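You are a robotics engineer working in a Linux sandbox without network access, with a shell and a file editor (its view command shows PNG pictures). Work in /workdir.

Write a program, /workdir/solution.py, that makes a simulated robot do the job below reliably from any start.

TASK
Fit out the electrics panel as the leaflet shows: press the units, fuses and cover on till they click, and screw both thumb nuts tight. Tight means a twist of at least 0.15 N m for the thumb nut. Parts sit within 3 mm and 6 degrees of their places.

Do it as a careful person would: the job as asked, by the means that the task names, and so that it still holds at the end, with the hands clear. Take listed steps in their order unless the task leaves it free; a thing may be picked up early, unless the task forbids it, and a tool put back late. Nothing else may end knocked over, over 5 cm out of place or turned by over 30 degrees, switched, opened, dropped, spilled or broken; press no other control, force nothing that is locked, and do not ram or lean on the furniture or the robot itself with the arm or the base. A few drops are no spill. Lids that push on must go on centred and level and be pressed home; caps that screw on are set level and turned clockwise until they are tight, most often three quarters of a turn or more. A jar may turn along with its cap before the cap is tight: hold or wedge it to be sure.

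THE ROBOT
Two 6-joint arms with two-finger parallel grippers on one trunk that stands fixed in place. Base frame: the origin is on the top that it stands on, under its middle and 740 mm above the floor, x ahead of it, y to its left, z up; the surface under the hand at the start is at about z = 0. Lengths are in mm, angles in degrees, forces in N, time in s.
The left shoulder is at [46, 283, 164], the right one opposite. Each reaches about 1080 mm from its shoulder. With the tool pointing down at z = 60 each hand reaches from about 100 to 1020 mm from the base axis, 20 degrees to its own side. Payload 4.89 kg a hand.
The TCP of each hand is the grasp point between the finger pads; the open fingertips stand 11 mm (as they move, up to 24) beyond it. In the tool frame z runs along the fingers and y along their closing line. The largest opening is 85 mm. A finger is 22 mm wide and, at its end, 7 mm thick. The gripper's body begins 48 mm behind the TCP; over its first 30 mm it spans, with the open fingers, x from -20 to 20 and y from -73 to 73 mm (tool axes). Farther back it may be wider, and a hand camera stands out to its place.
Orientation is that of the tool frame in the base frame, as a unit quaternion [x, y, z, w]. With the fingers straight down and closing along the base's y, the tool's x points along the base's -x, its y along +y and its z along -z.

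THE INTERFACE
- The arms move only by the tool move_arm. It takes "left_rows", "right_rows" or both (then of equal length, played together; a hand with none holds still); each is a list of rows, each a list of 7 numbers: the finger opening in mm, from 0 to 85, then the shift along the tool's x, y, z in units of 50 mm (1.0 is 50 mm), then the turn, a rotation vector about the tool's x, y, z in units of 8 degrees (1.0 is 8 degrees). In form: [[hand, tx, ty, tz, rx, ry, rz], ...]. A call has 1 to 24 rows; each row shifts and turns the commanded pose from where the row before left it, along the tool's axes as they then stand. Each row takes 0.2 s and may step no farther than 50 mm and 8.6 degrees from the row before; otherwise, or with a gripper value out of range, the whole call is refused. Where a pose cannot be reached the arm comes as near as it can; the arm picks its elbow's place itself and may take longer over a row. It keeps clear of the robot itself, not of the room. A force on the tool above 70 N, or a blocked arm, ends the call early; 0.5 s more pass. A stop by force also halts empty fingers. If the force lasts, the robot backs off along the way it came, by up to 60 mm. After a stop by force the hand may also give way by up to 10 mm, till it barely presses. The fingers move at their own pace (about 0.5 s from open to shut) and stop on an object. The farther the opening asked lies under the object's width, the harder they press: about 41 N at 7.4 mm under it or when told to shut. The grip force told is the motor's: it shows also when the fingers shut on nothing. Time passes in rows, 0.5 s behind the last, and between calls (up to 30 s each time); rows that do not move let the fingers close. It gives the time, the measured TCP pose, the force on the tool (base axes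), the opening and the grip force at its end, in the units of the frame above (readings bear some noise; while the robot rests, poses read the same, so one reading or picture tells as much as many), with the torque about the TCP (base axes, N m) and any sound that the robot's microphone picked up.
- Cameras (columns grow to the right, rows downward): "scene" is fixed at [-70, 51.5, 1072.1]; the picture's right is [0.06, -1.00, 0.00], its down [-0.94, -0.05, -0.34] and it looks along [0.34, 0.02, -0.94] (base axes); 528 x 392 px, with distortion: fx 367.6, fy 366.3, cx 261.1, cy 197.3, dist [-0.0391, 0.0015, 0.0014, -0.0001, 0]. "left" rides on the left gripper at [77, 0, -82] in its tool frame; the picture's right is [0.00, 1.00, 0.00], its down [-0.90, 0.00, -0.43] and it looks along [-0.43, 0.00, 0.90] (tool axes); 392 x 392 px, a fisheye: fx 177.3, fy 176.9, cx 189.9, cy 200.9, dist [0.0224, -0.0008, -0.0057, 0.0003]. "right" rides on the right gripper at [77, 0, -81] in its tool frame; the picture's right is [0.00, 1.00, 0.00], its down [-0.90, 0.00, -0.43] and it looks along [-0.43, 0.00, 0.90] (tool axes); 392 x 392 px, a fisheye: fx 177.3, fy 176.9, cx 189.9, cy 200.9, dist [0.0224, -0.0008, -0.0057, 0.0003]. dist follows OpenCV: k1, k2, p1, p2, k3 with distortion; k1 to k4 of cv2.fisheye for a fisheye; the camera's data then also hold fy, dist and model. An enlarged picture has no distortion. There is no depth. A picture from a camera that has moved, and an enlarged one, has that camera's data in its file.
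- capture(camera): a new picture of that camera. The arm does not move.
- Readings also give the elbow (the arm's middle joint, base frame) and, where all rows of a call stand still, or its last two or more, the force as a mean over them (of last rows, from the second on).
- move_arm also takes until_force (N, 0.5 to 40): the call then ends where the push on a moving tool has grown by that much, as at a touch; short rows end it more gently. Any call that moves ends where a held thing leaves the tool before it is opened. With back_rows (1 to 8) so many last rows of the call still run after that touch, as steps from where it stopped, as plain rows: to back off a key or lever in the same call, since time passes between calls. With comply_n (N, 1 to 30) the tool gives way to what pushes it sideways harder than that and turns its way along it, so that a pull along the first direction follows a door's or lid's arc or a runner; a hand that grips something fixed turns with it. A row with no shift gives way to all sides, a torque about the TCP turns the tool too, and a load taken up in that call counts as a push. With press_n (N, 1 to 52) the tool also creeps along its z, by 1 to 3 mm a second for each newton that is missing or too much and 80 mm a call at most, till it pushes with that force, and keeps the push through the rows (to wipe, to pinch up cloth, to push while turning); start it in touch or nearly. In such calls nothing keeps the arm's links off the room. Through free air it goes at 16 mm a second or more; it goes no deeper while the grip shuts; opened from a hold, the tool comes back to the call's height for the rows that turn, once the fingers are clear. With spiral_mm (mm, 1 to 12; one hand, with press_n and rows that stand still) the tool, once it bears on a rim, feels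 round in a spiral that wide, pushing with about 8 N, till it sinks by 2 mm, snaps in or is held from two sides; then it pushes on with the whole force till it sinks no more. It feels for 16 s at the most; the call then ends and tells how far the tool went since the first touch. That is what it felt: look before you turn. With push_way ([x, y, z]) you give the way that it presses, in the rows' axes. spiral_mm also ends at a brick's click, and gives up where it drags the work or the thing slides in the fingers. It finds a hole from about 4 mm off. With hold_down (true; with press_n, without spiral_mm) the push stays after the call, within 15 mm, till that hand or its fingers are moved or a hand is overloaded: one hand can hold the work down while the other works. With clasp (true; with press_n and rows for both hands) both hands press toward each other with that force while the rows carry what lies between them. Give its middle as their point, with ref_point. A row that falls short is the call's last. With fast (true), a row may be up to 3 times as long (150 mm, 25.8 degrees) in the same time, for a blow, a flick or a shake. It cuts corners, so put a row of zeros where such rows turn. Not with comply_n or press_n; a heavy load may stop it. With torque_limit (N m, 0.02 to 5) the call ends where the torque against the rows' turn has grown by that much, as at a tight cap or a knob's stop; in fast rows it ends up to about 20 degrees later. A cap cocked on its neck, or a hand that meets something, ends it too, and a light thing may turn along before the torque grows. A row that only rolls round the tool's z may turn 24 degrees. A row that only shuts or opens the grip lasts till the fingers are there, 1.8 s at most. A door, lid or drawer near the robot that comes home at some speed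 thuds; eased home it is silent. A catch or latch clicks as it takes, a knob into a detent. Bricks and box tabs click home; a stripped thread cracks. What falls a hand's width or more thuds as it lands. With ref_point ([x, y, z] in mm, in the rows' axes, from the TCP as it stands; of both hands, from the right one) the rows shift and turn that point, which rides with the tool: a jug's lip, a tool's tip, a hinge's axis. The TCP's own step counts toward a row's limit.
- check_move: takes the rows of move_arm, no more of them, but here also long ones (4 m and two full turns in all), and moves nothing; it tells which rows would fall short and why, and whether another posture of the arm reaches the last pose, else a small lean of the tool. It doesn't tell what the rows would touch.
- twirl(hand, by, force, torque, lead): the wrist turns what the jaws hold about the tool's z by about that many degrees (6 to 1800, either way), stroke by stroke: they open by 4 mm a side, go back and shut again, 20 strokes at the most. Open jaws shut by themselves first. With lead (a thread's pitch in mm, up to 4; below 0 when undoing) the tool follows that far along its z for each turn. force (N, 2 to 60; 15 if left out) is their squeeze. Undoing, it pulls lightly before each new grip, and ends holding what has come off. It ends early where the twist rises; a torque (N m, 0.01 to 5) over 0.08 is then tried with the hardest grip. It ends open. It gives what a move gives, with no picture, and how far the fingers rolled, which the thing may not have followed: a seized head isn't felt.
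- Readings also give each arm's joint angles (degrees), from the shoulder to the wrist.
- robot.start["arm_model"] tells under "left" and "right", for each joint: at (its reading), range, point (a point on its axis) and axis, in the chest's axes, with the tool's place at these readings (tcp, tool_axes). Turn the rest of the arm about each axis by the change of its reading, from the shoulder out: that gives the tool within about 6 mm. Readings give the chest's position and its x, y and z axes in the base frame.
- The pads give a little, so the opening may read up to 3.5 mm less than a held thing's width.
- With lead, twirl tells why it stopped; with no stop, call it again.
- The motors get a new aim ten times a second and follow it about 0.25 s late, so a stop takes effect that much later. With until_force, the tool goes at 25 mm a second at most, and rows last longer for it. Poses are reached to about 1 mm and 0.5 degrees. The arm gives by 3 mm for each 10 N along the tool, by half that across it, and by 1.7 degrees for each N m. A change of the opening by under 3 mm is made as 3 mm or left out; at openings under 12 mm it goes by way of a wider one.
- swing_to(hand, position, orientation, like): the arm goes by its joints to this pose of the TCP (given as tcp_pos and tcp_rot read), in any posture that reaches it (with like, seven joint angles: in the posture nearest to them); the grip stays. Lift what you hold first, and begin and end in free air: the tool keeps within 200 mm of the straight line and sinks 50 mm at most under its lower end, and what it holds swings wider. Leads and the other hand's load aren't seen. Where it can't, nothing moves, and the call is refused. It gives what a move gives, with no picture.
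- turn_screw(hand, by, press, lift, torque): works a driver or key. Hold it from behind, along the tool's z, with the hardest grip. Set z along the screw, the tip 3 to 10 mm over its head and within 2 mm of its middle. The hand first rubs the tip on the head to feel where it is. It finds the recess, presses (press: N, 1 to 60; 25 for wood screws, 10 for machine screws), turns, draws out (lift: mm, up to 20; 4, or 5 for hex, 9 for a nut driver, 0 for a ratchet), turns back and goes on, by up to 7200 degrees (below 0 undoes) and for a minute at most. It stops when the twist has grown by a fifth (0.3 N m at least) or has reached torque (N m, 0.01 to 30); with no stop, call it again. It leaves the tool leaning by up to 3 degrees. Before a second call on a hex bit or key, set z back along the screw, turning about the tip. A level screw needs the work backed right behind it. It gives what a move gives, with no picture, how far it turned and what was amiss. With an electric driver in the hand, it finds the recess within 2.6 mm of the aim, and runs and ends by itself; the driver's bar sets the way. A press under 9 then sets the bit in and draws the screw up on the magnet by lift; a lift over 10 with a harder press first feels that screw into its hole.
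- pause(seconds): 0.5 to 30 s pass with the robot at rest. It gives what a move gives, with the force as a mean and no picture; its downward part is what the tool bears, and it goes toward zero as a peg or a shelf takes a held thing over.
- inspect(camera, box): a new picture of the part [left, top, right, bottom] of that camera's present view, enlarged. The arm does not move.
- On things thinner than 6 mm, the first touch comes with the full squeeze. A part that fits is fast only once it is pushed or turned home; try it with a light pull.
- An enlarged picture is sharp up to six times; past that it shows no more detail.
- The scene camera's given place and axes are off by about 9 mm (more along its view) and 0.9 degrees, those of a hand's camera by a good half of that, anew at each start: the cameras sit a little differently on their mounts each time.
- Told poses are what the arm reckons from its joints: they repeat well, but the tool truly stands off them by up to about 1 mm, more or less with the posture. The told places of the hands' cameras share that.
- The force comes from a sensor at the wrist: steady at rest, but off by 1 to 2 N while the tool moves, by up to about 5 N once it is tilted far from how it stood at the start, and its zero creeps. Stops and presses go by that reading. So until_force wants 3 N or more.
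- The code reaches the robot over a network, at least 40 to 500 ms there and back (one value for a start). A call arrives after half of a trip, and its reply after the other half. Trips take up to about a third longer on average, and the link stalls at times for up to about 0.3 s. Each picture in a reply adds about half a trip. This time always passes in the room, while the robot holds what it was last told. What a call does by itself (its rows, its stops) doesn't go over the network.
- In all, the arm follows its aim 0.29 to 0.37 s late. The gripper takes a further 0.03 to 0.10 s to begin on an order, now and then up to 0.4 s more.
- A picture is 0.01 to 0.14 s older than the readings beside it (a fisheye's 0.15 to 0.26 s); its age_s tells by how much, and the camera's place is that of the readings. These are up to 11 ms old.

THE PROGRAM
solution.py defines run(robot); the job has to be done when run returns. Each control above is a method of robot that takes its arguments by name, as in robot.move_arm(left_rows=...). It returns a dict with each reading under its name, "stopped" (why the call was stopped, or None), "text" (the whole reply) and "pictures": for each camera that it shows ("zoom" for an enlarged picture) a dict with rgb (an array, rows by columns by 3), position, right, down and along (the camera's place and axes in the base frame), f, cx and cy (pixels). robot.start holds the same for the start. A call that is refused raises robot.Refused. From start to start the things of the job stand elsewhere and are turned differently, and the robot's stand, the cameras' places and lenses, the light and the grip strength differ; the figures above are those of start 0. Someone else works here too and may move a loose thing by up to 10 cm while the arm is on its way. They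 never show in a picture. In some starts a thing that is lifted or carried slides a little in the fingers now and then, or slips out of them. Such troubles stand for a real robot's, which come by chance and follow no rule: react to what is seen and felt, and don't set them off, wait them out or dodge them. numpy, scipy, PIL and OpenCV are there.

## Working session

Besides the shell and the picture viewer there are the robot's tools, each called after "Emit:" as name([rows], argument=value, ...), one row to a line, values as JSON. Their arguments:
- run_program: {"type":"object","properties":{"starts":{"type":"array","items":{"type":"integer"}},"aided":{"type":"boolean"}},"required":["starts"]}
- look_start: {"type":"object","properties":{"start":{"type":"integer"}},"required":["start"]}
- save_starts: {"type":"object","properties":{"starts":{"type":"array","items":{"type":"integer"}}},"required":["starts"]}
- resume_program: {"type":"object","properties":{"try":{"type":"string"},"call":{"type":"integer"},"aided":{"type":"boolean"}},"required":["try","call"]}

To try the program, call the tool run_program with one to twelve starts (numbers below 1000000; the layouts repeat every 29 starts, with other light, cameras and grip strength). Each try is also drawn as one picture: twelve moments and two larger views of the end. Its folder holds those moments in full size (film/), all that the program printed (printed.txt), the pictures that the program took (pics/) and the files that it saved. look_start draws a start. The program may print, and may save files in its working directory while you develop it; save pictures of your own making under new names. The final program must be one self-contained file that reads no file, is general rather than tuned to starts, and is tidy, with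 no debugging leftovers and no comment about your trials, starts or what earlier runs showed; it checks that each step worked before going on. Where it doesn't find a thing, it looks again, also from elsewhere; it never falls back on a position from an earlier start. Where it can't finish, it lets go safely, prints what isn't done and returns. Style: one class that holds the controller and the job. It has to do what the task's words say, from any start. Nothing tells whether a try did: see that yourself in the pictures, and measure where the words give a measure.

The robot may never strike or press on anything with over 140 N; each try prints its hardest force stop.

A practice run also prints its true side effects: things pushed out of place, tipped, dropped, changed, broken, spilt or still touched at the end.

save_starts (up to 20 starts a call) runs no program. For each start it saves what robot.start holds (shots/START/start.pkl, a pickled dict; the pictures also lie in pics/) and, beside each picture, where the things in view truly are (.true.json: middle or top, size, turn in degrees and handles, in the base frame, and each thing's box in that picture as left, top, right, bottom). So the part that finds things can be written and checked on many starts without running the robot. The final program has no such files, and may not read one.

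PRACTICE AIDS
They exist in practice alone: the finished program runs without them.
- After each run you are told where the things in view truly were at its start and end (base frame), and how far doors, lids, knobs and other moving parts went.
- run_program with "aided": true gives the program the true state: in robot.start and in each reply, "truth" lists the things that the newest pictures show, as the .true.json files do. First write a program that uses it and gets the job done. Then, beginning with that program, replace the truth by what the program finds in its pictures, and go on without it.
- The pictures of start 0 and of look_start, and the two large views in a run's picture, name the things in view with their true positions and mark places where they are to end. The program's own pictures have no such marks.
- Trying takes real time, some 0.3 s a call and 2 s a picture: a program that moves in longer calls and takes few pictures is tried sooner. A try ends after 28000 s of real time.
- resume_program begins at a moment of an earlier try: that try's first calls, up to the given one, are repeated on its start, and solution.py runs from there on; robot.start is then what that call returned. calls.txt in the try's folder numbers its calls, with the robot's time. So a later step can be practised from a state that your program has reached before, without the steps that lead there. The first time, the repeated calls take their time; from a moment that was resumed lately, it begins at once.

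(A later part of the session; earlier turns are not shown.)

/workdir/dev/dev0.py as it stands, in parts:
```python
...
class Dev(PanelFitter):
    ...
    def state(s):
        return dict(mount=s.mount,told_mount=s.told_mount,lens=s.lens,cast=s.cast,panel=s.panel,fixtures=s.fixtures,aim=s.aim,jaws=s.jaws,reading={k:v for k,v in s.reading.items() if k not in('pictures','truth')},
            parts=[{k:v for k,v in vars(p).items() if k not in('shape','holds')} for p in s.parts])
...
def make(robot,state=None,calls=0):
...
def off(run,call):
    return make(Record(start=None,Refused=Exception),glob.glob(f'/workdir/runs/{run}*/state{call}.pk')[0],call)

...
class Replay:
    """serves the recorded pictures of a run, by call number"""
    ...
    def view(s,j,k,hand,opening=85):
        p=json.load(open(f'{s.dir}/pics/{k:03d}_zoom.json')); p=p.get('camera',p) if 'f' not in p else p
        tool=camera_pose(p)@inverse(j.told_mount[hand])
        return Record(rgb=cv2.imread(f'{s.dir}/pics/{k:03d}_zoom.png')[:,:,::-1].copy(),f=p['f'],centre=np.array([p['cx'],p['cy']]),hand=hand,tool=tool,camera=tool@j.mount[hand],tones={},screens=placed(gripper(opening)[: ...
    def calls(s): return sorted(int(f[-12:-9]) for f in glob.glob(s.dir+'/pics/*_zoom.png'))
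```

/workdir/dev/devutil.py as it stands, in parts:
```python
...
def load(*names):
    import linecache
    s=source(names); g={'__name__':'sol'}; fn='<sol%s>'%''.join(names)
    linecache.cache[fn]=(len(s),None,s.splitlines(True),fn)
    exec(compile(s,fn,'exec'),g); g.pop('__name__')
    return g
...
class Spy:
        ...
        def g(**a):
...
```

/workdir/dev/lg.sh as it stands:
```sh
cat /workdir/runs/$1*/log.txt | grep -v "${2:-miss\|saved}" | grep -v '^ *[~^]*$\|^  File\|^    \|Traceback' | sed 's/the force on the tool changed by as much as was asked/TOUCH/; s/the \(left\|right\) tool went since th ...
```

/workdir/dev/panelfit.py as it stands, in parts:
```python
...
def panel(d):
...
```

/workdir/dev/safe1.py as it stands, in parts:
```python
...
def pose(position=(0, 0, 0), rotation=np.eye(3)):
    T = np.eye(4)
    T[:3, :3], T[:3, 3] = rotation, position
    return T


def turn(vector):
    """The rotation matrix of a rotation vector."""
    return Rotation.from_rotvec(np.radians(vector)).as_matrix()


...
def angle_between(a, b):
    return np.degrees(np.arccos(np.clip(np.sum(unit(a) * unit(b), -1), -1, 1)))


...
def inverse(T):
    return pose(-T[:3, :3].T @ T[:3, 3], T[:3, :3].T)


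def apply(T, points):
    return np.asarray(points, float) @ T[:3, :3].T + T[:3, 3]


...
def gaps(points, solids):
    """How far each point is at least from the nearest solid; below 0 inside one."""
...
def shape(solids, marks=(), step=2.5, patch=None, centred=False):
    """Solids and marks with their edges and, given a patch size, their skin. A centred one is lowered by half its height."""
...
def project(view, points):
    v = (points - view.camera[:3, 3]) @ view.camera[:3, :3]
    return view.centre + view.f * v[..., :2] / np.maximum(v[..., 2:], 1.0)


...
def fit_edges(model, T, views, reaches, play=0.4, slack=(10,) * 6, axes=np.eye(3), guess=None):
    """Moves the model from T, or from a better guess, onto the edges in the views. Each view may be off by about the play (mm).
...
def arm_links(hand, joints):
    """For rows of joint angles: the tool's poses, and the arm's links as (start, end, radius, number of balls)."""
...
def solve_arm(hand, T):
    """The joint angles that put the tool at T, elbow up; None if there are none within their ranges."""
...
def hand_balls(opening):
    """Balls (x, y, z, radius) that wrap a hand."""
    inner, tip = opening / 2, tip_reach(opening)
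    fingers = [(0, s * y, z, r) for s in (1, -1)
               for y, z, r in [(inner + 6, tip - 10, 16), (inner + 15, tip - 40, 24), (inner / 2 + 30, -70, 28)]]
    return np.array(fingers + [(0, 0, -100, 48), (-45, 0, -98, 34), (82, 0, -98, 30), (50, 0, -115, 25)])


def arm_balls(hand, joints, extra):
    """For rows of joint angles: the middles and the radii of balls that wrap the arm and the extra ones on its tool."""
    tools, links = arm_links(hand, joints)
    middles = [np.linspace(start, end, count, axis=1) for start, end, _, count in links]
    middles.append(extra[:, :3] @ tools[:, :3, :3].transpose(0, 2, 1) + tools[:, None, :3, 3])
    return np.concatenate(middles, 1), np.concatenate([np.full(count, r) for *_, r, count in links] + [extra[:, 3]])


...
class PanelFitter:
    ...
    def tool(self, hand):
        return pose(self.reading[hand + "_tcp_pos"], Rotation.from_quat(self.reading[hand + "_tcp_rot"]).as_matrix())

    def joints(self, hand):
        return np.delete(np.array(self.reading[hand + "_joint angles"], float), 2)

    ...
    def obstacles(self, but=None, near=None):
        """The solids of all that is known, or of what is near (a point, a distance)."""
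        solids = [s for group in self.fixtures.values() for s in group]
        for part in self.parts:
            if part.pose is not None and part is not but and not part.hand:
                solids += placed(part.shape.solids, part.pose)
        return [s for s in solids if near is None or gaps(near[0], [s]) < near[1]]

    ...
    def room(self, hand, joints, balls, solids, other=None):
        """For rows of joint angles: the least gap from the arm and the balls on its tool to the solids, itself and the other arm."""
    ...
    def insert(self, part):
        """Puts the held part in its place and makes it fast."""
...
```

View /tmp/a.png

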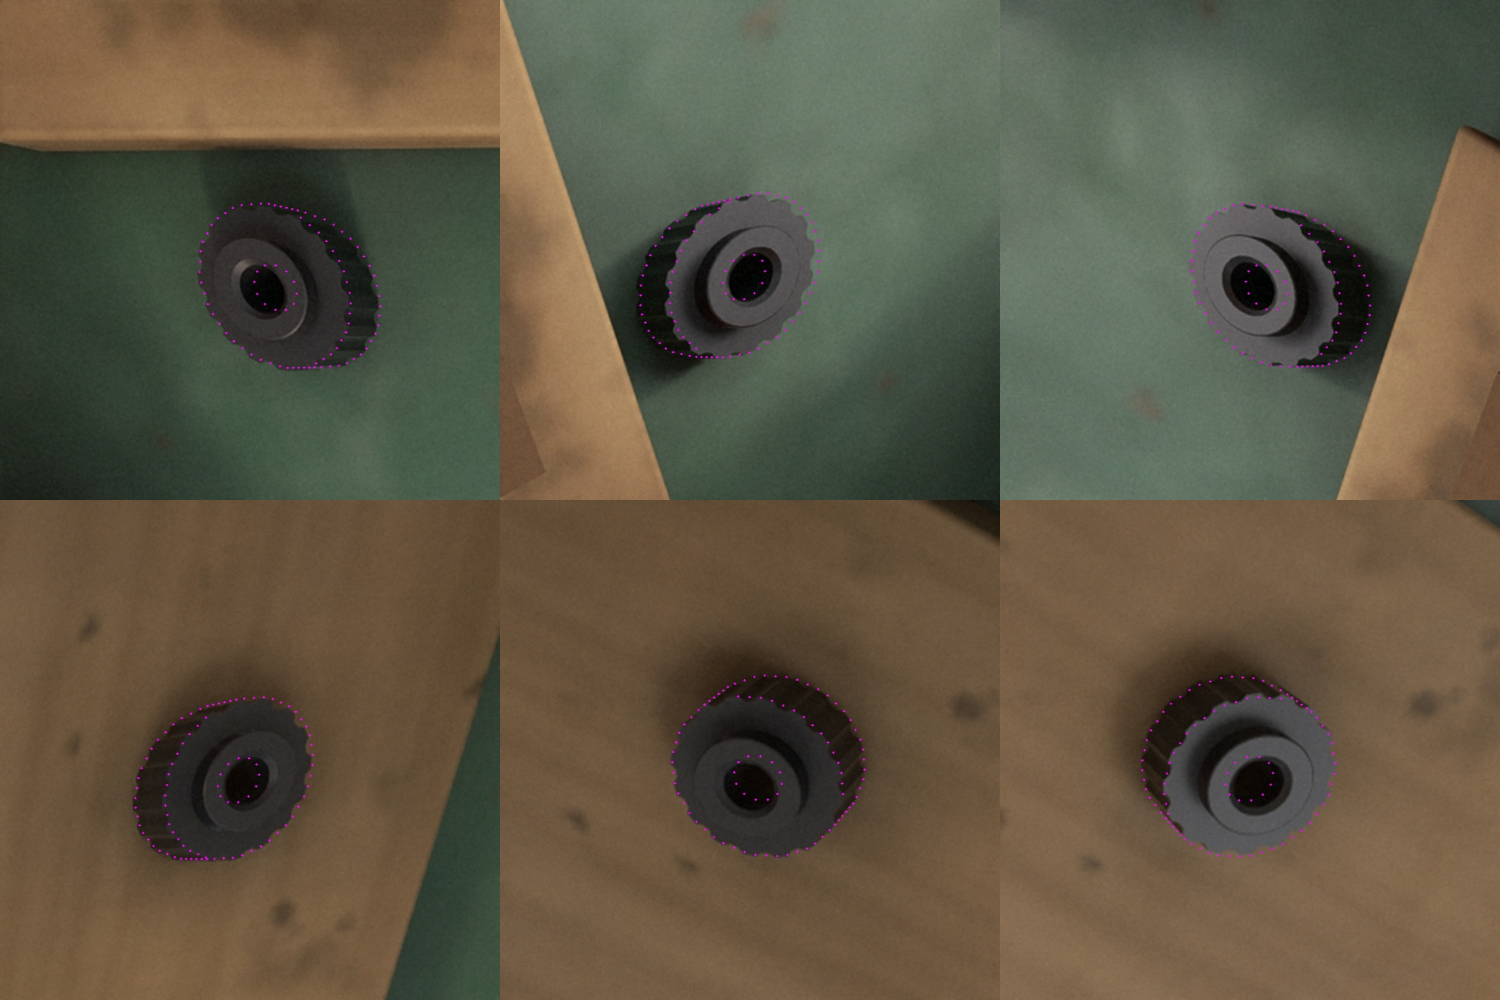

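```bash
cd /workdir/dev; cat src/b_edge.py; sed -n 1,18p devutil.py | cut -c1-200; sed -n 46,60p devutil.py | cut -c1-250; ls /workdir/data2 | tr '\n' ' '
```

```text
# ----------------------------------------------------------------------------
# Fitting shapes to the edges in pictures. A view is an enlarged picture with
# its camera's pose, its lens and the solids that may hide something in it.
# ----------------------------------------------------------------------------


def project(view, points):
    v = (points - view.camera[:3, 3]) @ view.camera[:3, :3]
    return view.centre + view.f * v[..., :2] / np.maximum(v[..., 2:], 1.0)


def sample(image, uv):
    """The image at the pixel positions uv (rows x columns x 2)."""
    return cv2.remap(image, uv.astype(np.float32), None, cv2.INTER_LINEAR, borderMode=cv2.BORDER_REPLICATE)


def in_picture(view, uv, border=4):
    return np.all((uv > border) & (uv < np.array(view.rgb.shape[1::-1]) - 1 - border), -1)


def tone(view, blur):
    """The picture, blurred, on a scale that evens out edges in bright and in dark places."""
    if blur not in view.tones:
        view.tones[blur] = np.log(cv2.GaussianBlur(view.rgb.astype(np.float32), (0, 0), blur) + 25)
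    return view.tones[blur]


def visible_edges(model, T, view):
    """The edge points of the model at T that the view shows, and how their pixels move with them."""
    e, eye = model.edges, apply(inverse(T), view.camera[:3, 3])
    rays = unit(eye - e.points)
    trust, rim = edge_trust(e, rays)
    keep = np.flatnonzero(trust)
    rim, middle = rim[keep], unit(e.n1[keep] + e.n2[keep])
    across = unit(np.cross(e.ways[keep], rays[keep]))
    across *= np.where(np.sum(across * middle, 1) < 0, -1.0, 1.0)[:, None]
    points = e.points[keep] + e.rounding[keep, None] * np.where(rim[:, None], across, middle)
    world = apply(T, points)
    uv = project(view, world)
    seen = in_picture(view, uv) & ~hidden(points, eye, model.solids)
    seen[seen] = ~hidden(world[seen], view.camera[:3, 3], view.screens, 0.5)
    keep, rim, world, uv, across = keep[seen], rim[seen], world[seen], uv[seen], across[seen] @ T[:3, :3].T
    along = unit(project(view, world + 0.1 * e.ways[keep] @ T[:3, :3].T) - uv)
    normal = along[:, ::-1] * [1, -1]
    normal *= np.where(np.sum(normal * (project(view, world + 0.1 * across) - uv), 1) < 0, -1.0, 1.0)[:, None]
    depth = (world - view.camera[:3, 3]) @ view.camera[:3, 2]
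    slope = np.c_[normal, -np.sum(normal * (uv - view.centre), 1) / view.f] @ view.camera[:3, :3].T
    return Record(index=keep, rim=rim, world=world, uv=uv, along=along, normal=normal, slope=slope,
                  scale=view.f / depth, trust=trust[keep])


def match_edges(model, T, view, reach):
    """Adds to the visible edges how far (mm) the picture's nearest edge lies from each, and how clear it is."""
    m = visible_edges(model, T, view)
    m.offset = m.clear = np.zeros(len(m.uv))
    if not len(m.uv):
        return m
    half = 12
    pitch = max(0.6, reach * np.median(m.scale) / half)
    blur = 0.8 if pitch < 1.1 else 1.4 if pitch < 2.2 else 2.4
    steps = np.arange(-half - 2, half + 3) * pitch
    line = m.uv[:, None] + steps[:, None] * m.normal[:, None]
    lanes = [sample(tone(view, blur), line + side * 2 * blur * m.along[:, None]) for side in (-1, 0, 1)]
    profile = sum(lanes) / 3
    rise = np.linalg.norm(profile[:, 2:] - profile[:, :-2], axis=2) / (2 * pitch)
    drift = np.linalg.norm(lanes[2] - lanes[0], axis=2)[:, 1:-1] / (4 * blur)
    strength = np.maximum(rise - drift, 0) * blur
    clear = strength ** 2 / (strength ** 2 + 0.025 ** 2)
    peak = (rise[:, 1:-1] >= rise[:, :-2]) & (rise[:, 1:-1] >= rise[:, 2:])
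    near = np.exp(-2 * (steps[2:-2] / (reach * m.scale[:, None])) ** 2)
    merit = peak * near * clear[:, 1:-1] * strength[:, 1:-1] ** 0.3
    best, rows = merit.argmax(1), np.arange(len(m.uv))
    a, b, c = (rise[rows, best + i] for i in range(3))
    fraction = np.clip(0.5 * (a - c) / np.minimum(a - 2 * b + c, -1e-9), -0.5, 0.5)
    m.offset = (steps[best + 2] + fraction * pitch) / m.scale
    m.clear = clear[rows, best + 1] * (merit[rows, best] > 0)
    return m


def edge_rows(m, centre):
    """How the matched offsets change with a step (shift, and turn about the centre) of the model."""
    return np.c_[m.slope, np.radians(np.cross(m.world - centre, m.slope))]


def edge_weights(m, residual, width):
    return m.trust * m.clear / (1 + (residual / width) ** 2) ** 2


def fit_edges(model, T, views, reaches, play=0.4, slack=(10,) * 6, axes=np.eye(3), guess=None):
    """Moves the model from T, or from a better guess, onto the edges in the views. Each view may be off by about the play (mm).

    The slack tells how far T may be off, in shifts along and turns about the axes.
    Returns the pose and the share of its outline that the views bear out.
    """
    start, T, shifts = T, T if guess is None else guess, np.zeros((len(views), 3))
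    axes = np.kron(np.eye(2), axes)
    hold = np.diag(np.r_[np.zeros(6), np.full(shifts.size, 1 / play ** 2)])
    hold[:6, :6] = axes @ np.diag(1 / np.square(slack)) @ axes.T
    for reach in reaches:
        matches = [match_edges(model, moved(T, shift), view, reach) for view, shift in zip(views, shifts)]
        m = Record(**{key: np.concatenate([vars(one)[key] for one in matches])
                      for key in ("offset", "clear", "trust", "rim")})
        rows = np.vstack([np.c_[edge_rows(one, T[:3, 3]), np.kron(which, one.slope)]
                          for one, which in zip(matches, np.eye(len(views)))])
        strain, step = np.r_[difference(T, start), shifts.ravel()], np.zeros(len(hold))
        for width in (reach / 1.5, reach / 2.5, reach / 3.5):
            weighted = rows.T * edge_weights(m, m.offset - rows @ step, width) * 3 / reach ** 2
            step = np.linalg.solve(weighted @ rows + hold, weighted @ m.offset - hold @ strain)
        T, shifts = nudged(T, step[:6]), shifts + step[6:].reshape(-1, 3)
    borne = m.clear / (1 + ((m.offset - rows @ step) / (0.4 * reach)) ** 2)
    return T, np.sum(borne * m.trust) / (np.sum(m.trust) + 3)
import sys,pickle,glob,os,time,json
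os.environ.setdefault('OMP_NUM_THREADS','1')
sys.path.insert(0,'/workdir/dev')
def source(names=()):
    return ''.join(open(f).read() for f in sorted(glob.glob('/workdir/dev/src/*.py')) if not names or f.split('/')[-1][0] in names)
def load(*names):
    import linecache
    s=source(names); g={'__name__':'sol'}; fn='<sol%s>'%''.join(names)
    linecache.cache[fn]=(len(s),None,s.splitlines(True),fn)
    exec(compile(s,fn,'exec'),g); g.pop('__name__')
    return g
def start_number(): return int(os.getcwd().split('start')[-1].split('_')[0])
def truth_of(n):
    T={}
    for c in ['scene','left','right']:
        for t in json.load(open(f'/workdir/shots/{n%29}/pics/000_{c}.true.json'))['things']:
            if 'centre' in t: T[(t['name'],tuple(t['centre']))]=t
    return list(T.values())
def offline2(g,n):
    import numpy as np
    if not os.path.exists(f'/workdir/data2/{n}.pkl'):
        D,j=offline(g,n); D['survey']=[v for v in D['survey'] if v.f>150]; return D,j
    D=pickle.load(open(f'/workdir/data2/{n}.pkl','rb')); j=g['PanelFitter'].__new__(g['PanelFitter'])
    j.random=np.random.default_rng(0); j.told_mount=D['told']; j.mount=D['mount']; j.panel=D['panel']; j.parts=g['new_parts'](); j.fixtures={'room':g['ROOM']+g['STAND']}
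    j.cast={h:g['colour_cast']([v for v in D['survey'] if v.hand==h]) for h in g['HANDS']}
    return D,j
def starts(): return sorted(int(os.path.basename(f)[:-4]) for f in glob.glob('/workdir/data/*.pkl'))
def draw(g,items,v,k=2):
    import cv2,numpy as np
    im=cv2.resize(v.rgb,None,fx=k,fy=k,interpolation=cv2.INTER_CUBIC)
    for model,T in items:
        for p in g['visible_edges'](model,T,v).uv: cv2.circle(im,tuple(np.round(((p+.5)*k-.5)*16).astype(int)),10*k,(255,0,255),-1,cv2.LINE_AA,4)
    return im
0.pkl 1.pkl 11.pkl 12.pkl 13.pkl 14.pkl 15.pkl 16.pkl 17.pkl 19.pkl 2.pkl 21.pkl 25.pkl 3.pkl 4.pkl 5.pkl 7.pkl 8.pkl 
```

```bash
cd /workdir/dev; cat > t_flip.py <<'EOF'
from dev0 import *
nut=SHAPES['thumb nut']; boss=shape(nut.solids[1:],step=1.2)
for d in sorted(glob.glob('/workdir/runs/0[34][237]_*'))+glob.glob('/workdir/runs/028*'):
    if not os.path.exists(d+'/log.txt'): continue
    for l in open(d+'/log.txt'):
        m=re.match(r'\[(\d+) \d+s\] exam thumb nut (\w+) q(\S+) \[(.*?)\] err \[(.*?)\] tilt (\S+)/(\d+)',l)
        if not m: continue
        k=int(m[1]); hand=m[2]; p=np.array(m[4].split(),float)
        st=sorted(int(re.findall(r'state(\d+)',f)[0]) for f in glob.glob(d+'/state*'))
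        try: j=off(d.split('/')[-1],max(s for s in st if s<k))
        except Exception as e: continue
        R=Replay.__new__(Replay); R.dir=d
        V=[R.view(j,c,hand) for c in R.calls() if k-12<c<=k]
        V=[v for v in V if np.linalg.norm(project(v,p)-np.array(v.rgb.shape[:2])/2)<60 and v.f>1000][-3:]
        if not V or 20<int(m[7])<160: continue
        up=float(m[6])<90
        T=pose(p) if up else pose(p-4*Z)
        T,b0=fit_edges(nut,T,V,(1.8,1.3,1,0.7,0.6,0.5))
        F=T@pose(4*Z,turn(X*180))
        F,b1=fit_edges(nut,F,V,(1,0.7,0.6,0.5))
        _,b2=fit_edges(boss,F,V,(0.7,0.6,0.5),0.3,(0.3,)*6)
        print(d[-11:],k,len(V),'true',m[7],'said',m[6],f'up {b0:.2f} flipped {b1:.2f} boss {b2:.2f} z {T[2,3]:.1f}')
EOF
python t_flip.py
```

```text
(no output)
```

```bash
cd /workdir/dev; ls /workdir/runs/043_start7/pics | sed -n '1,6p;300,304p'; sed -i "s/    def calls(s): return sorted(int(f\[-12:-9\])/    def calls(s): return sorted(int(f.split('\/')[-1][:-9])/" dev0.py; grep -n "def calls" dev0.py; grep "exam thumb" /workdir/runs/043_start7/log.txt | head -2; python - <<'EOF'
import json; print(json.load(open('/workdir/runs/043_start7/pics/800_zoom.json')))
EOF
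```

```text
000_left.json
000_left.png
000_right.json
000_right.png
000_scene.json
000_scene.png
633_zoom.png
638_zoom.json
638_zoom.png
644_zoom.json
644_zoom.png
83:    def calls(s): return sorted(int(f.split('/')[-1][:-9]) for f in glob.glob(s.dir+'/pics/*_zoom.png'))
[800 1341s] exam thumb nut right q0.97 [159. 273.   8.] err [0.9 1.  1.1] tilt 0.1/0 v108
[837 1487s] exam thumb nut right q0.82 [179. 368.  12.] err [ 0.8 -0.   0.6] tilt 48.7/49 v114Traceback (most recent call last):
  File "<stdin>", line 1, in <module>
FileNotFoundError: [Errno 2] No such file or directory: '/workdir/runs/043_start7/pics/800_zoom.json'
```

```bash
cd /workdir/dev; ls /workdir/runs/043_start7/pics | grep png | sort -n | tail -75 | tr '\n' ' ' | sed 's/_zoom.png//g'; tail -2 /workdir/runs/043_start7/calls.txt; sed -n 796,801p /workdir/runs/043_start7/calls.txt
```

```text
690 693 701 705 709 717 723 724 735 737 739 748 756 763 764 778 780 782 788 797 802 803 811 814 816 818 824 832 837 838 846 853 855 857 862 870 875 876 889 892 894 896 909 911 913 916 918 920 922 926 928 941 943 945 947 949 951 953 956 958 968 977 990 992 994 1000 1009 1013 1014 1027 1032 1034 1036 1053 1093 1027 2362.5 s move_arm
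1028 2363.6 s move_arm
796 1332.5 s inspect
797 1337.4 s move_arm
798 1337.5 s inspect
799 1340.8 s move_arm
800 1340.9 s inspect
801 1344.4 s move_arm
```

```bash
cd /workdir/dev; python - <<'EOF'
s=open('t_flip.py').read()
s=s.replace("V=[R.view(j,c,hand) for c in R.calls() if k-12<c<=k]","""def hit(c):
            q=json.load(open(f'{d}/pics/{c:03d}_zoom.json')); w=p-q['position']
            return 215<np.linalg.norm(w)<340 and angle_between(w,q['along'])<2.5 and q['f']>800
        V=[R.view(j,c,hand) for c in R.calls() if k-15<c<=k*1.1 and hit(c)][:3]""")
s=s.replace("        V=[v for v in V if np.linalg.norm(project(v,p)-np.array(v.rgb.shape[:2])/2)<60 and v.f>1000][-3:]\n","")
open('t_flip.py','w').write(s)
EOF
python t_flip.py; python - <<'EOF'
import json; print(json.load(open('/workdir/runs/043_start7/pics/814_zoom.json')))
EOF
```

```text
037_start12 780 1 true 0 said 0.2 up 0.65 flipped 0.43 boss 0.01 z 20.8
/037_start8 820 1 true 0 said 0.3 up 0.56 flipped 0.37 boss 0.03 z 7.5
/037_start8 849 1 true 0 said 0.5 up 0.68 flipped 0.46 boss 0.03 z 20.1
043_start16 784 1 true 0 said 0.4 up 0.71 flipped 0.48 boss 0.01 z 9.6
043_start21 833 1 true 0 said 0.0 up 0.65 flipped 0.43 boss 0.01 z 19.9
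/043_start7 973 1 true 180 said 0.3 up 0.58 flipped 0.61 boss 0.52 z 129.4
{'position': [407.8, 159.3, 252.2], 'right': [-0.869, -0.4948, 0.0008], 'down': [-0.4462, 0.7843, 0.431], 'along': [-0.2138, 0.3741, -0.9024], 'f': 442.1, 'cx': 192.4, 'cy': 173.9, 'age_s': 0.207}
```

```bash
cd /workdir/dev; sed -i "s/angle_between(w,q\['along'\])<2.5 and q\['f'\]>800/angle_between(w,q['along'])<9 and q['f']>650/; s/k-15<c<=k\*1.1/k-15<c<=k*1.12/" t_flip.py; python t_flip.py
```

```text
037_start12 377 2 true 0 said 0.4 up 0.62 flipped 0.46 boss 0.02 z 8.6
037_start12 780 1 true 0 said 0.2 up 0.65 flipped 0.43 boss 0.01 z 20.8
/037_start4 793 1 true 0 said 0.2 up 0.70 flipped 0.47 boss 0.01 z 21.7
/037_start4 832 1 true 0 said 0.1 up 0.68 flipped 0.47 boss 0.05 z 9.0
/037_start8 356 2 true 0 said 0.3 up 0.67 flipped 0.45 boss 0.03 z 8.2
/037_start8 362 3 true 0 said 0.4 up 0.65 flipped 0.44 boss 0.03 z 7.7
/037_start8 820 2 true 0 said 0.3 up 0.56 flipped 0.37 boss 0.03 z 7.5
/037_start8 849 1 true 0 said 0.5 up 0.68 flipped 0.46 boss 0.03 z 20.1
043_start13 912 1 true 0 said 0.1 up 0.65 flipped 0.44 boss 0.01 z 20.8
043_start14 770 1 true 0 said 0.4 up 0.62 flipped 0.43 boss 0.06 z 20.6
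043_start16 748 2 true 0 said 0.3 up 0.64 flipped 0.42 boss 0.01 z 8.1
043_start16 784 1 true 0 said 0.4 up 0.71 flipped 0.48 boss 0.01 z 9.6
043_start21 833 1 true 0 said 0.0 up 0.65 flipped 0.43 boss 0.01 z 19.9
043_start25 836 1 true 0 said 0.3 up 0.67 flipped 0.46 boss 0.01 z 9.6
/043_start7 800 1 true 0 said 0.1 up 0.00 flipped 0.00 boss 0.00 z 8.0
/043_start7 973 1 true 180 said 0.3 up 0.58 flipped 0.61 boss 0.52 z 129.4
028_start13 833 1 true 0 said 0.1 up 0.63 flipped 0.43 boss 0.01 z 20.6
```

```bash
cd /workdir; grep -h "leant" runs/043_*/log.txt runs/037_*/log.txt | cut -c1-420; sed -n 494,504p runs/043_start13/calls.txt | tr '\n' ';'; grep -n "saved" runs/043_start13/log.txt | awk '{print $1}' | tr '\n' ' ' | cut -c1-400; grep -n "GUARDED" -A3 dev/src/c_arm.py | head -20
```

```text
[502 976s] STOP None ['the right forearm leant on something, up to 45 N'] None ['fit', 'advance', 'pick', 'drag']
[502 976s] dragged off [-0.4  0.6 -2.6  0.6  0.6 -0. ] F [ 1.1 -1.7  3.4] M [0.21, 0.26, 0.04] op 0.0 ['the right forearm leant on something, up to 45 N', 'hardest press of base, trunk or arm so far: 33 N']
494 924.9 s inspect;495 956.6 s move_arm;496 962.4 s move_arm;497 964.9 s move_arm;498 966.7 s move_arm;499 968.0 s move_arm;500 971.6 s move_arm;501 972.7 s move_arm;502 976.2 s move_arm;503 977.6 s move_arm;504 979.7 s move_arm;7:[64 14:[86 19:[101 26:[115 34:[143 39:[159 49:[174 56:[195 61:[211 73:[239 80:[261 85:[277 92:[289 99:[310 100:[315 105:[330 108:[337 110:[343 117:[366 118:[371 124:[393 125:[398 131:[422 132:[430 138:[453 143:[468 151:[483 158:[504 161:[512 163:[518 167:[538 173:[560 174:[565 180:[586 181:[591 187:[612 192:[628 203:[645 210:[669 215:[685 222:[697 227:[719 233:[741 234:[746 240:[769 245:[784 253
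28:GUARDED = [solid("dark", [(z, 2 * r, 2 * r) for z, r in rings], ARM_BASE[:2] * [1, s], 32) for s in (1, -1)
29-           for rings in ([(0, 86), (25, 96), (55, 102), (85, 98), (120, 86)], [(0, 84), (235, 84)])]  # barred to the hands
30-
31-
```

```bash
cd /workdir; cat > solution.py <<'EOF'
import sys; sys.path.insert(0,'/workdir/dev')
from dev0 import *
def run(robot):
    j=make(robot,'/workdir/runs/043_start13/state483.pk',502)
    q=j.joints('right'); print(q,j.joints('left'),j.tool('right'))
    m,rad=arm_balls('right',q,NO_BALLS); m=m[0]
    for k,S in j.fixtures.items():
        if S: g=gaps(m[7:],S)-rad[7:]; print(k,g.min().round(),g.argmin()+7,m[g.argmin()+7])
    o,r2=arm_balls('left',j.joints('left'),hand_balls(85)); d=np.linalg.norm(m[:,None]-o[0],axis=2)-rad[:,None]-r2; i,k=np.unravel_index(d.argmin(),d.shape); print('other',d.min(),i,k,m[i],o[0,k])
    print(np.c_[m,rad][20:36].round().tolist())
    cv2.imwrite('/tmp/a.png',cv2.resize(robot.capture(camera='scene')['pictures']['scene']['rgb'][:,:,::-1],None,fx=2,fy=2))
EOF
```

```text
(no output)
```

Emit:
resume_program(try="043_start13", call=502)

```text
start 13: the program ran to its end; ended at 977 s after 1 calls; force stops 0; side effects: el fuse blue is still touched; picture: runs/044_start13/film.png
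truly, at the start (base frame, mm): bike battery middle [463.0, 365.0, 58.0], turned 120.0 degrees; battery clamp bar middle [348.0, 317.0, 26.0], turned -90.0 degrees; thumb nut middle [283.0, 242.0, 19.0], turned 167.0 degrees; thumb nut middle [192.0, 254.0, 19.0], turned -145.0 degrees; red blade fuse middle [161.0, 42.0, 3.0], turned -16.0 degrees; blue blade fuse middle [212.0, 436.0, 3.0], turned -139.0 degrees; yellow blade fuse middle [214.0, 200.0, 15.0], turned 175.0 degrees; green blade fuse middle [239.0, 411.0, 15.0], turned -20.0 degrees; fuse cover middle [233.0, -210.0, 25.0], turned -90.0 degrees; ignition unit middle [482.0, -148.0, 24.0], turned -91.0 degrees; finned regulator middle [366.0, -304.0, 25.0], turned -145.0 degrees; starter relay middle [299.0, -126.0, 26.0], turned 74.0 degrees; flasher can middle [379.0, -230.0, 27.0], turned 134.0 degrees; electrics leaflet middle [629.0, 66.0, 133.0], turned -89.0 degrees; electrics panel middle [363.0, 55.0, 76.0], turned -90.0 degrees; electrics board middle [343.0, 55.0, 11.0], turned -90.0 degrees
truly, at the end (base frame, mm): bike battery middle [464.0, 365.0, 58.0], turned 120.0 degrees; battery clamp bar middle [349.0, 317.0, 26.0], turned -90.0 degrees; thumb nut middle [283.0, 242.0, 19.0], turned 167.0 degrees; thumb nut middle [193.0, 254.0, 19.0], turned -145.0 degrees; blue blade fuse middle [251.0, 436.0, 7.0], turned -26.0 degrees; yellow blade fuse middle [214.0, 201.0, 15.0], turned 175.0 degrees; green blade fuse middle [239.0, 411.0, 15.0], turned -20.0 degrees; fuse cover middle [233.0, -210.0, 25.0], turned -90.0 degrees; ignition unit middle [421.0, -30.0, 61.0], turned 90.0 degrees; finned regulator middle [367.0, -30.0, 57.0], turned 90.0 degrees; starter relay middle [311.0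, 15.0, 54.0], turned 90.0 degrees; orange washing basket middle [328.0, 585.0, 43.0], turned -90.0 degrees; blue work shirt middle [351.0, 593.0, 48.0], its own corners (two of the hem, then the upper outer ends) [[342.0, 687.0, 8.0], [370.0, 582.0, 6.0], [220.0, 672.0, 16.0], [411.0, 663.0, 5.0]], the middle of its top edge [318.0, 482.0, 8.0], 12% lying open; electrics board middle [343.0, 55.0, 11.0], turned -90.0 degrees; electrics panel middle [364.0, 55.0, 76.0], turned -90.0 degrees
[  58.5   58.    59.   127.3   57.6 -161.1] [122.6 -15.3  50.6  35.2  90.1  60.5] [[  0.7   0.6  -0.4 276.2]
 [  0.7  -0.6   0.4 438. ]
 [ -0.   -0.6  -0.8  28.5]
 [  0.    0.    0.    1. ]]
room 25.0 7 [ -57.7 -347.9  163.9]
panel 7.0 29 [439.3 179.9 211.2]
leaflet 135.0 29 [439.3 179.9 211.2]
basket 31.0 38 [330.2 379.9 146. ]
other 158.02079053890446 38 2 [330.2 379.9 146. ] [ 60.  420.  123.9]
[[248.0, -113.0, 389.0, 50.0], [271.0, -75.0, 367.0, 50.0], [294.0, -38.0, 345.0, 50.0], [317.0, -1.0, 322.0, 50.0], [340.0, 36.0, 300.0, 50.0], [362.0, 73.0, 278.0, 50.0], [385.0, 111.0, 256.0, 50.0], [408.0, 148.0, 233.0, 50.0], [431.0, 185.0, 211.0, 50.0], [439.0, 180.0, 211.0, 64.0], [409.0, 198.0, 211.0, 64.0], [380.0, 216.0, 211.0, 64.0], [309.0, 243.0, 208.0, 56.0], [326.0, 270.0, 214.0, 56.0], [342.0, 297.0, 220.0, 56.0], [376.0, 331.0, 246.0, 48.0]]
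```

View /tmp/a.png

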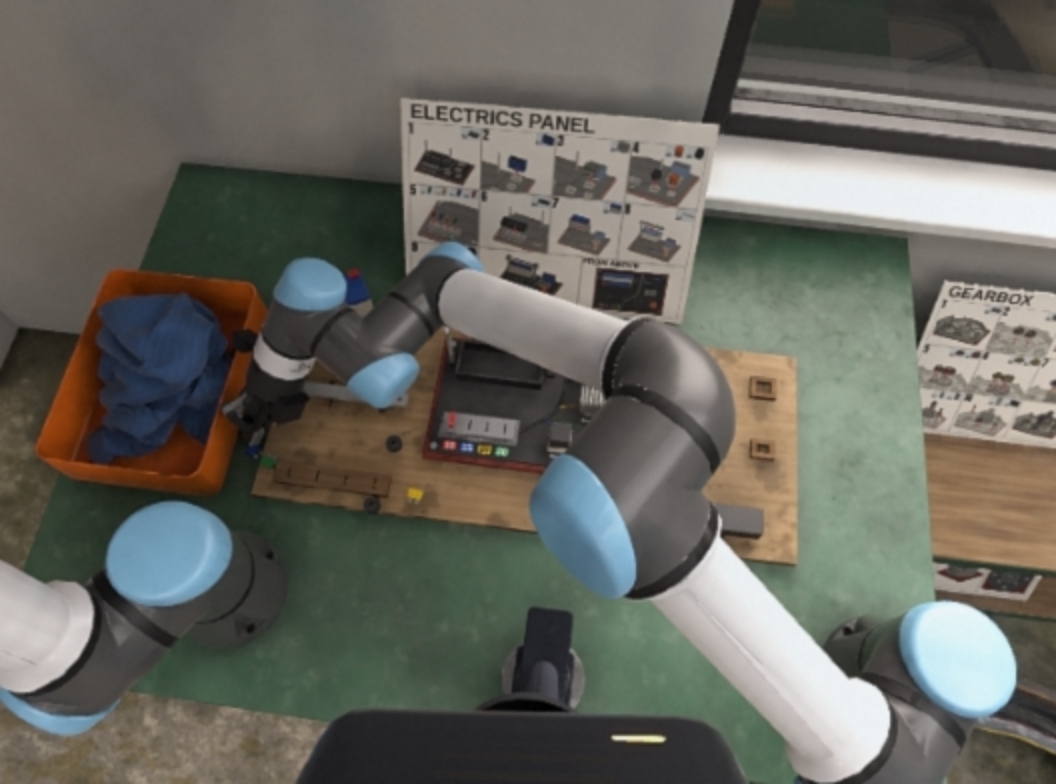

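```bash
cd /workdir/dev; python - <<'EOF'
from dev0 import *
j=off('043_start13',483)
E=arm_links('right',np.array([58.5,58.,59.,127.3,57.6,-161.1]))[0][0]
c=np.array([213,437,3.]); M=lambda s: pose(c+s*np.array([60,0.3,0]),turn(Z*45*s))@pose(-c)
T=inverse(M(1))@E
stud=apply(j.panel['right'],(50,126,140))
for s in np.linspace(0,1,9):
    q=solve_arm('right',M(s)@T); m,rad=arm_balls('right',q,NO_BALLS); m=m[0]
    d=np.linalg.norm(m-stud,axis=1); i=(d-rad).argmin()
    print(round(s,2),q.round(),i,m[i].round(),d[i].round(),rad[i],j.room('right',[q],NO_BALLS,j.obstacles()).round())
EOF
```

```text
0.0 [  68.   52.   77.  162.   79. -107.] 29 [312. 167. 176.] 110.0 64.0 [23.]
0.12 [  66.   52.   76.  160.   75. -113.] 29 [329. 164. 178.] 95.0 64.0 [20.]
0.25 [  65.   53.   75.  157.   72. -119.] 29 [345. 162. 181.] 82.0 64.0 [4.]
0.38 [  63.   53.   73.  153.   68. -126.] 29 [362. 161. 184.] 71.0 64.0 [-12.]
0.5 [  62.   54.   71.  149.   66. -133.] 29 [378. 162. 188.] 63.0 64.0 [-16.]
0.62 [  61.   55.   69.  145.   63. -139.] 29 [394. 164. 193.] 59.0 64.0 [-11.]
0.75 [  60.   56.   66.  139.   61. -147.] 29 [409. 168. 198.] 60.0 64.0 [-6.]
0.88 [  59.   57.   63.  134.   59. -154.] 29 [425. 173. 205.] 66.0 64.0 [1.]
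1.0 [  58.   58.   59.  127.   58. -161.] 30 [409. 198. 211.] 73.0 64.0 [7.]
```

```bash
cd /workdir; sh dev/lg.sh 043_start7 "miss\|panel\|pads\|saved" 170 | sed -n '/----- flasher/,/----- relay/p' | grep -v "taker\|TROUBLE" | head -14; python - <<'EOF'
import cv2,numpy as np,glob
a=[cv2.imread(glob.glob(f'/workdir/runs/043_start7/v{n:03d}_*')[0]) for n in (23,24,25,27)]
cv2.imwrite('/tmp/a.png',np.hstack([cv2.resize(x,(x.shape[1]*330//x.shape[0],330)) for x in a]))
EOF
```

```text
[213 348s] ----- flasher
[221 366s] exam flasher right q1.00 [335. -347. 29.] err [0.6 0.3 -0.3] tilt 95.6/95 v23
[228 384s] plan left False -2.51 30 [-0. -14.7 3. ] [-0.1 1. -10. ] 118
[231 386s] pre flasher left b0.80 [0. -1.3 0. ] [0. -0. -0.1] err [-0.7 0.3 -0.3] tilt 95.6/95 v24
[234 391s] close_on off [0.1 -0.4 -0.5 -0. -0.1 -0.2] F [0.1 0.2 -0.6] M [0.0, -0.01, 0.0] op 44.0 []
[239 395s] held flasher left b0.23 [-0. 1.1 0.3] [-0. -0.1 -0.1] err [-0. -0.7 7.4] tilt 95.5/88 v25
[242 401s] held flasher left b0.24 [-0.3 1.1 -0.1] [-0. -0.4 -0.1] err [2. 5.3 6.2] tilt 54.9/49 v26
[249 414s] close_on off [7.1 -9.7 8.6 -0.3 0.3 0.1] F [-0.5 0.5 -2.1] M [0.08, 0.08, 0.01] op 42.4 ['TOUCH']
[255 423s] held flasher left b0.24 [-0.2 1.1 0.1] [-0. 0.2 -0. ] err [2.2 3.8 6.6] tilt 59.5/53 v28
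[259 430s] close_on off [2.1 -13.9 8.5 0.3 -0.3 -0.1] F [-0.3 0.8 -1.3] M [0.12, 0.03, -0.03] op 42.4 ['TOUCH']
[275 455s] exam flasher left q1.04 [245. -240. 27.] err [0.2 0.5 0.2] tilt 90.6/90 v30
[278 462s] plan left False -2.57 30 [-3.7 19.2 -0.2] [-0.1 0.1 -10. ] 97
[280 463s] pre flasher left b0.79 [-0. -0.5 -0. ] [0. -0. 0.1] err [-0.2 0.2 0.2] tilt 90.6/90 v31
[283 467s] close_on off [-0.8 -0.2 -0.1 0.2 -0. 0. ] F [0.1 0.4 -0.8] M [-0.03, 0.0, 0.01] op 44.4 []
```

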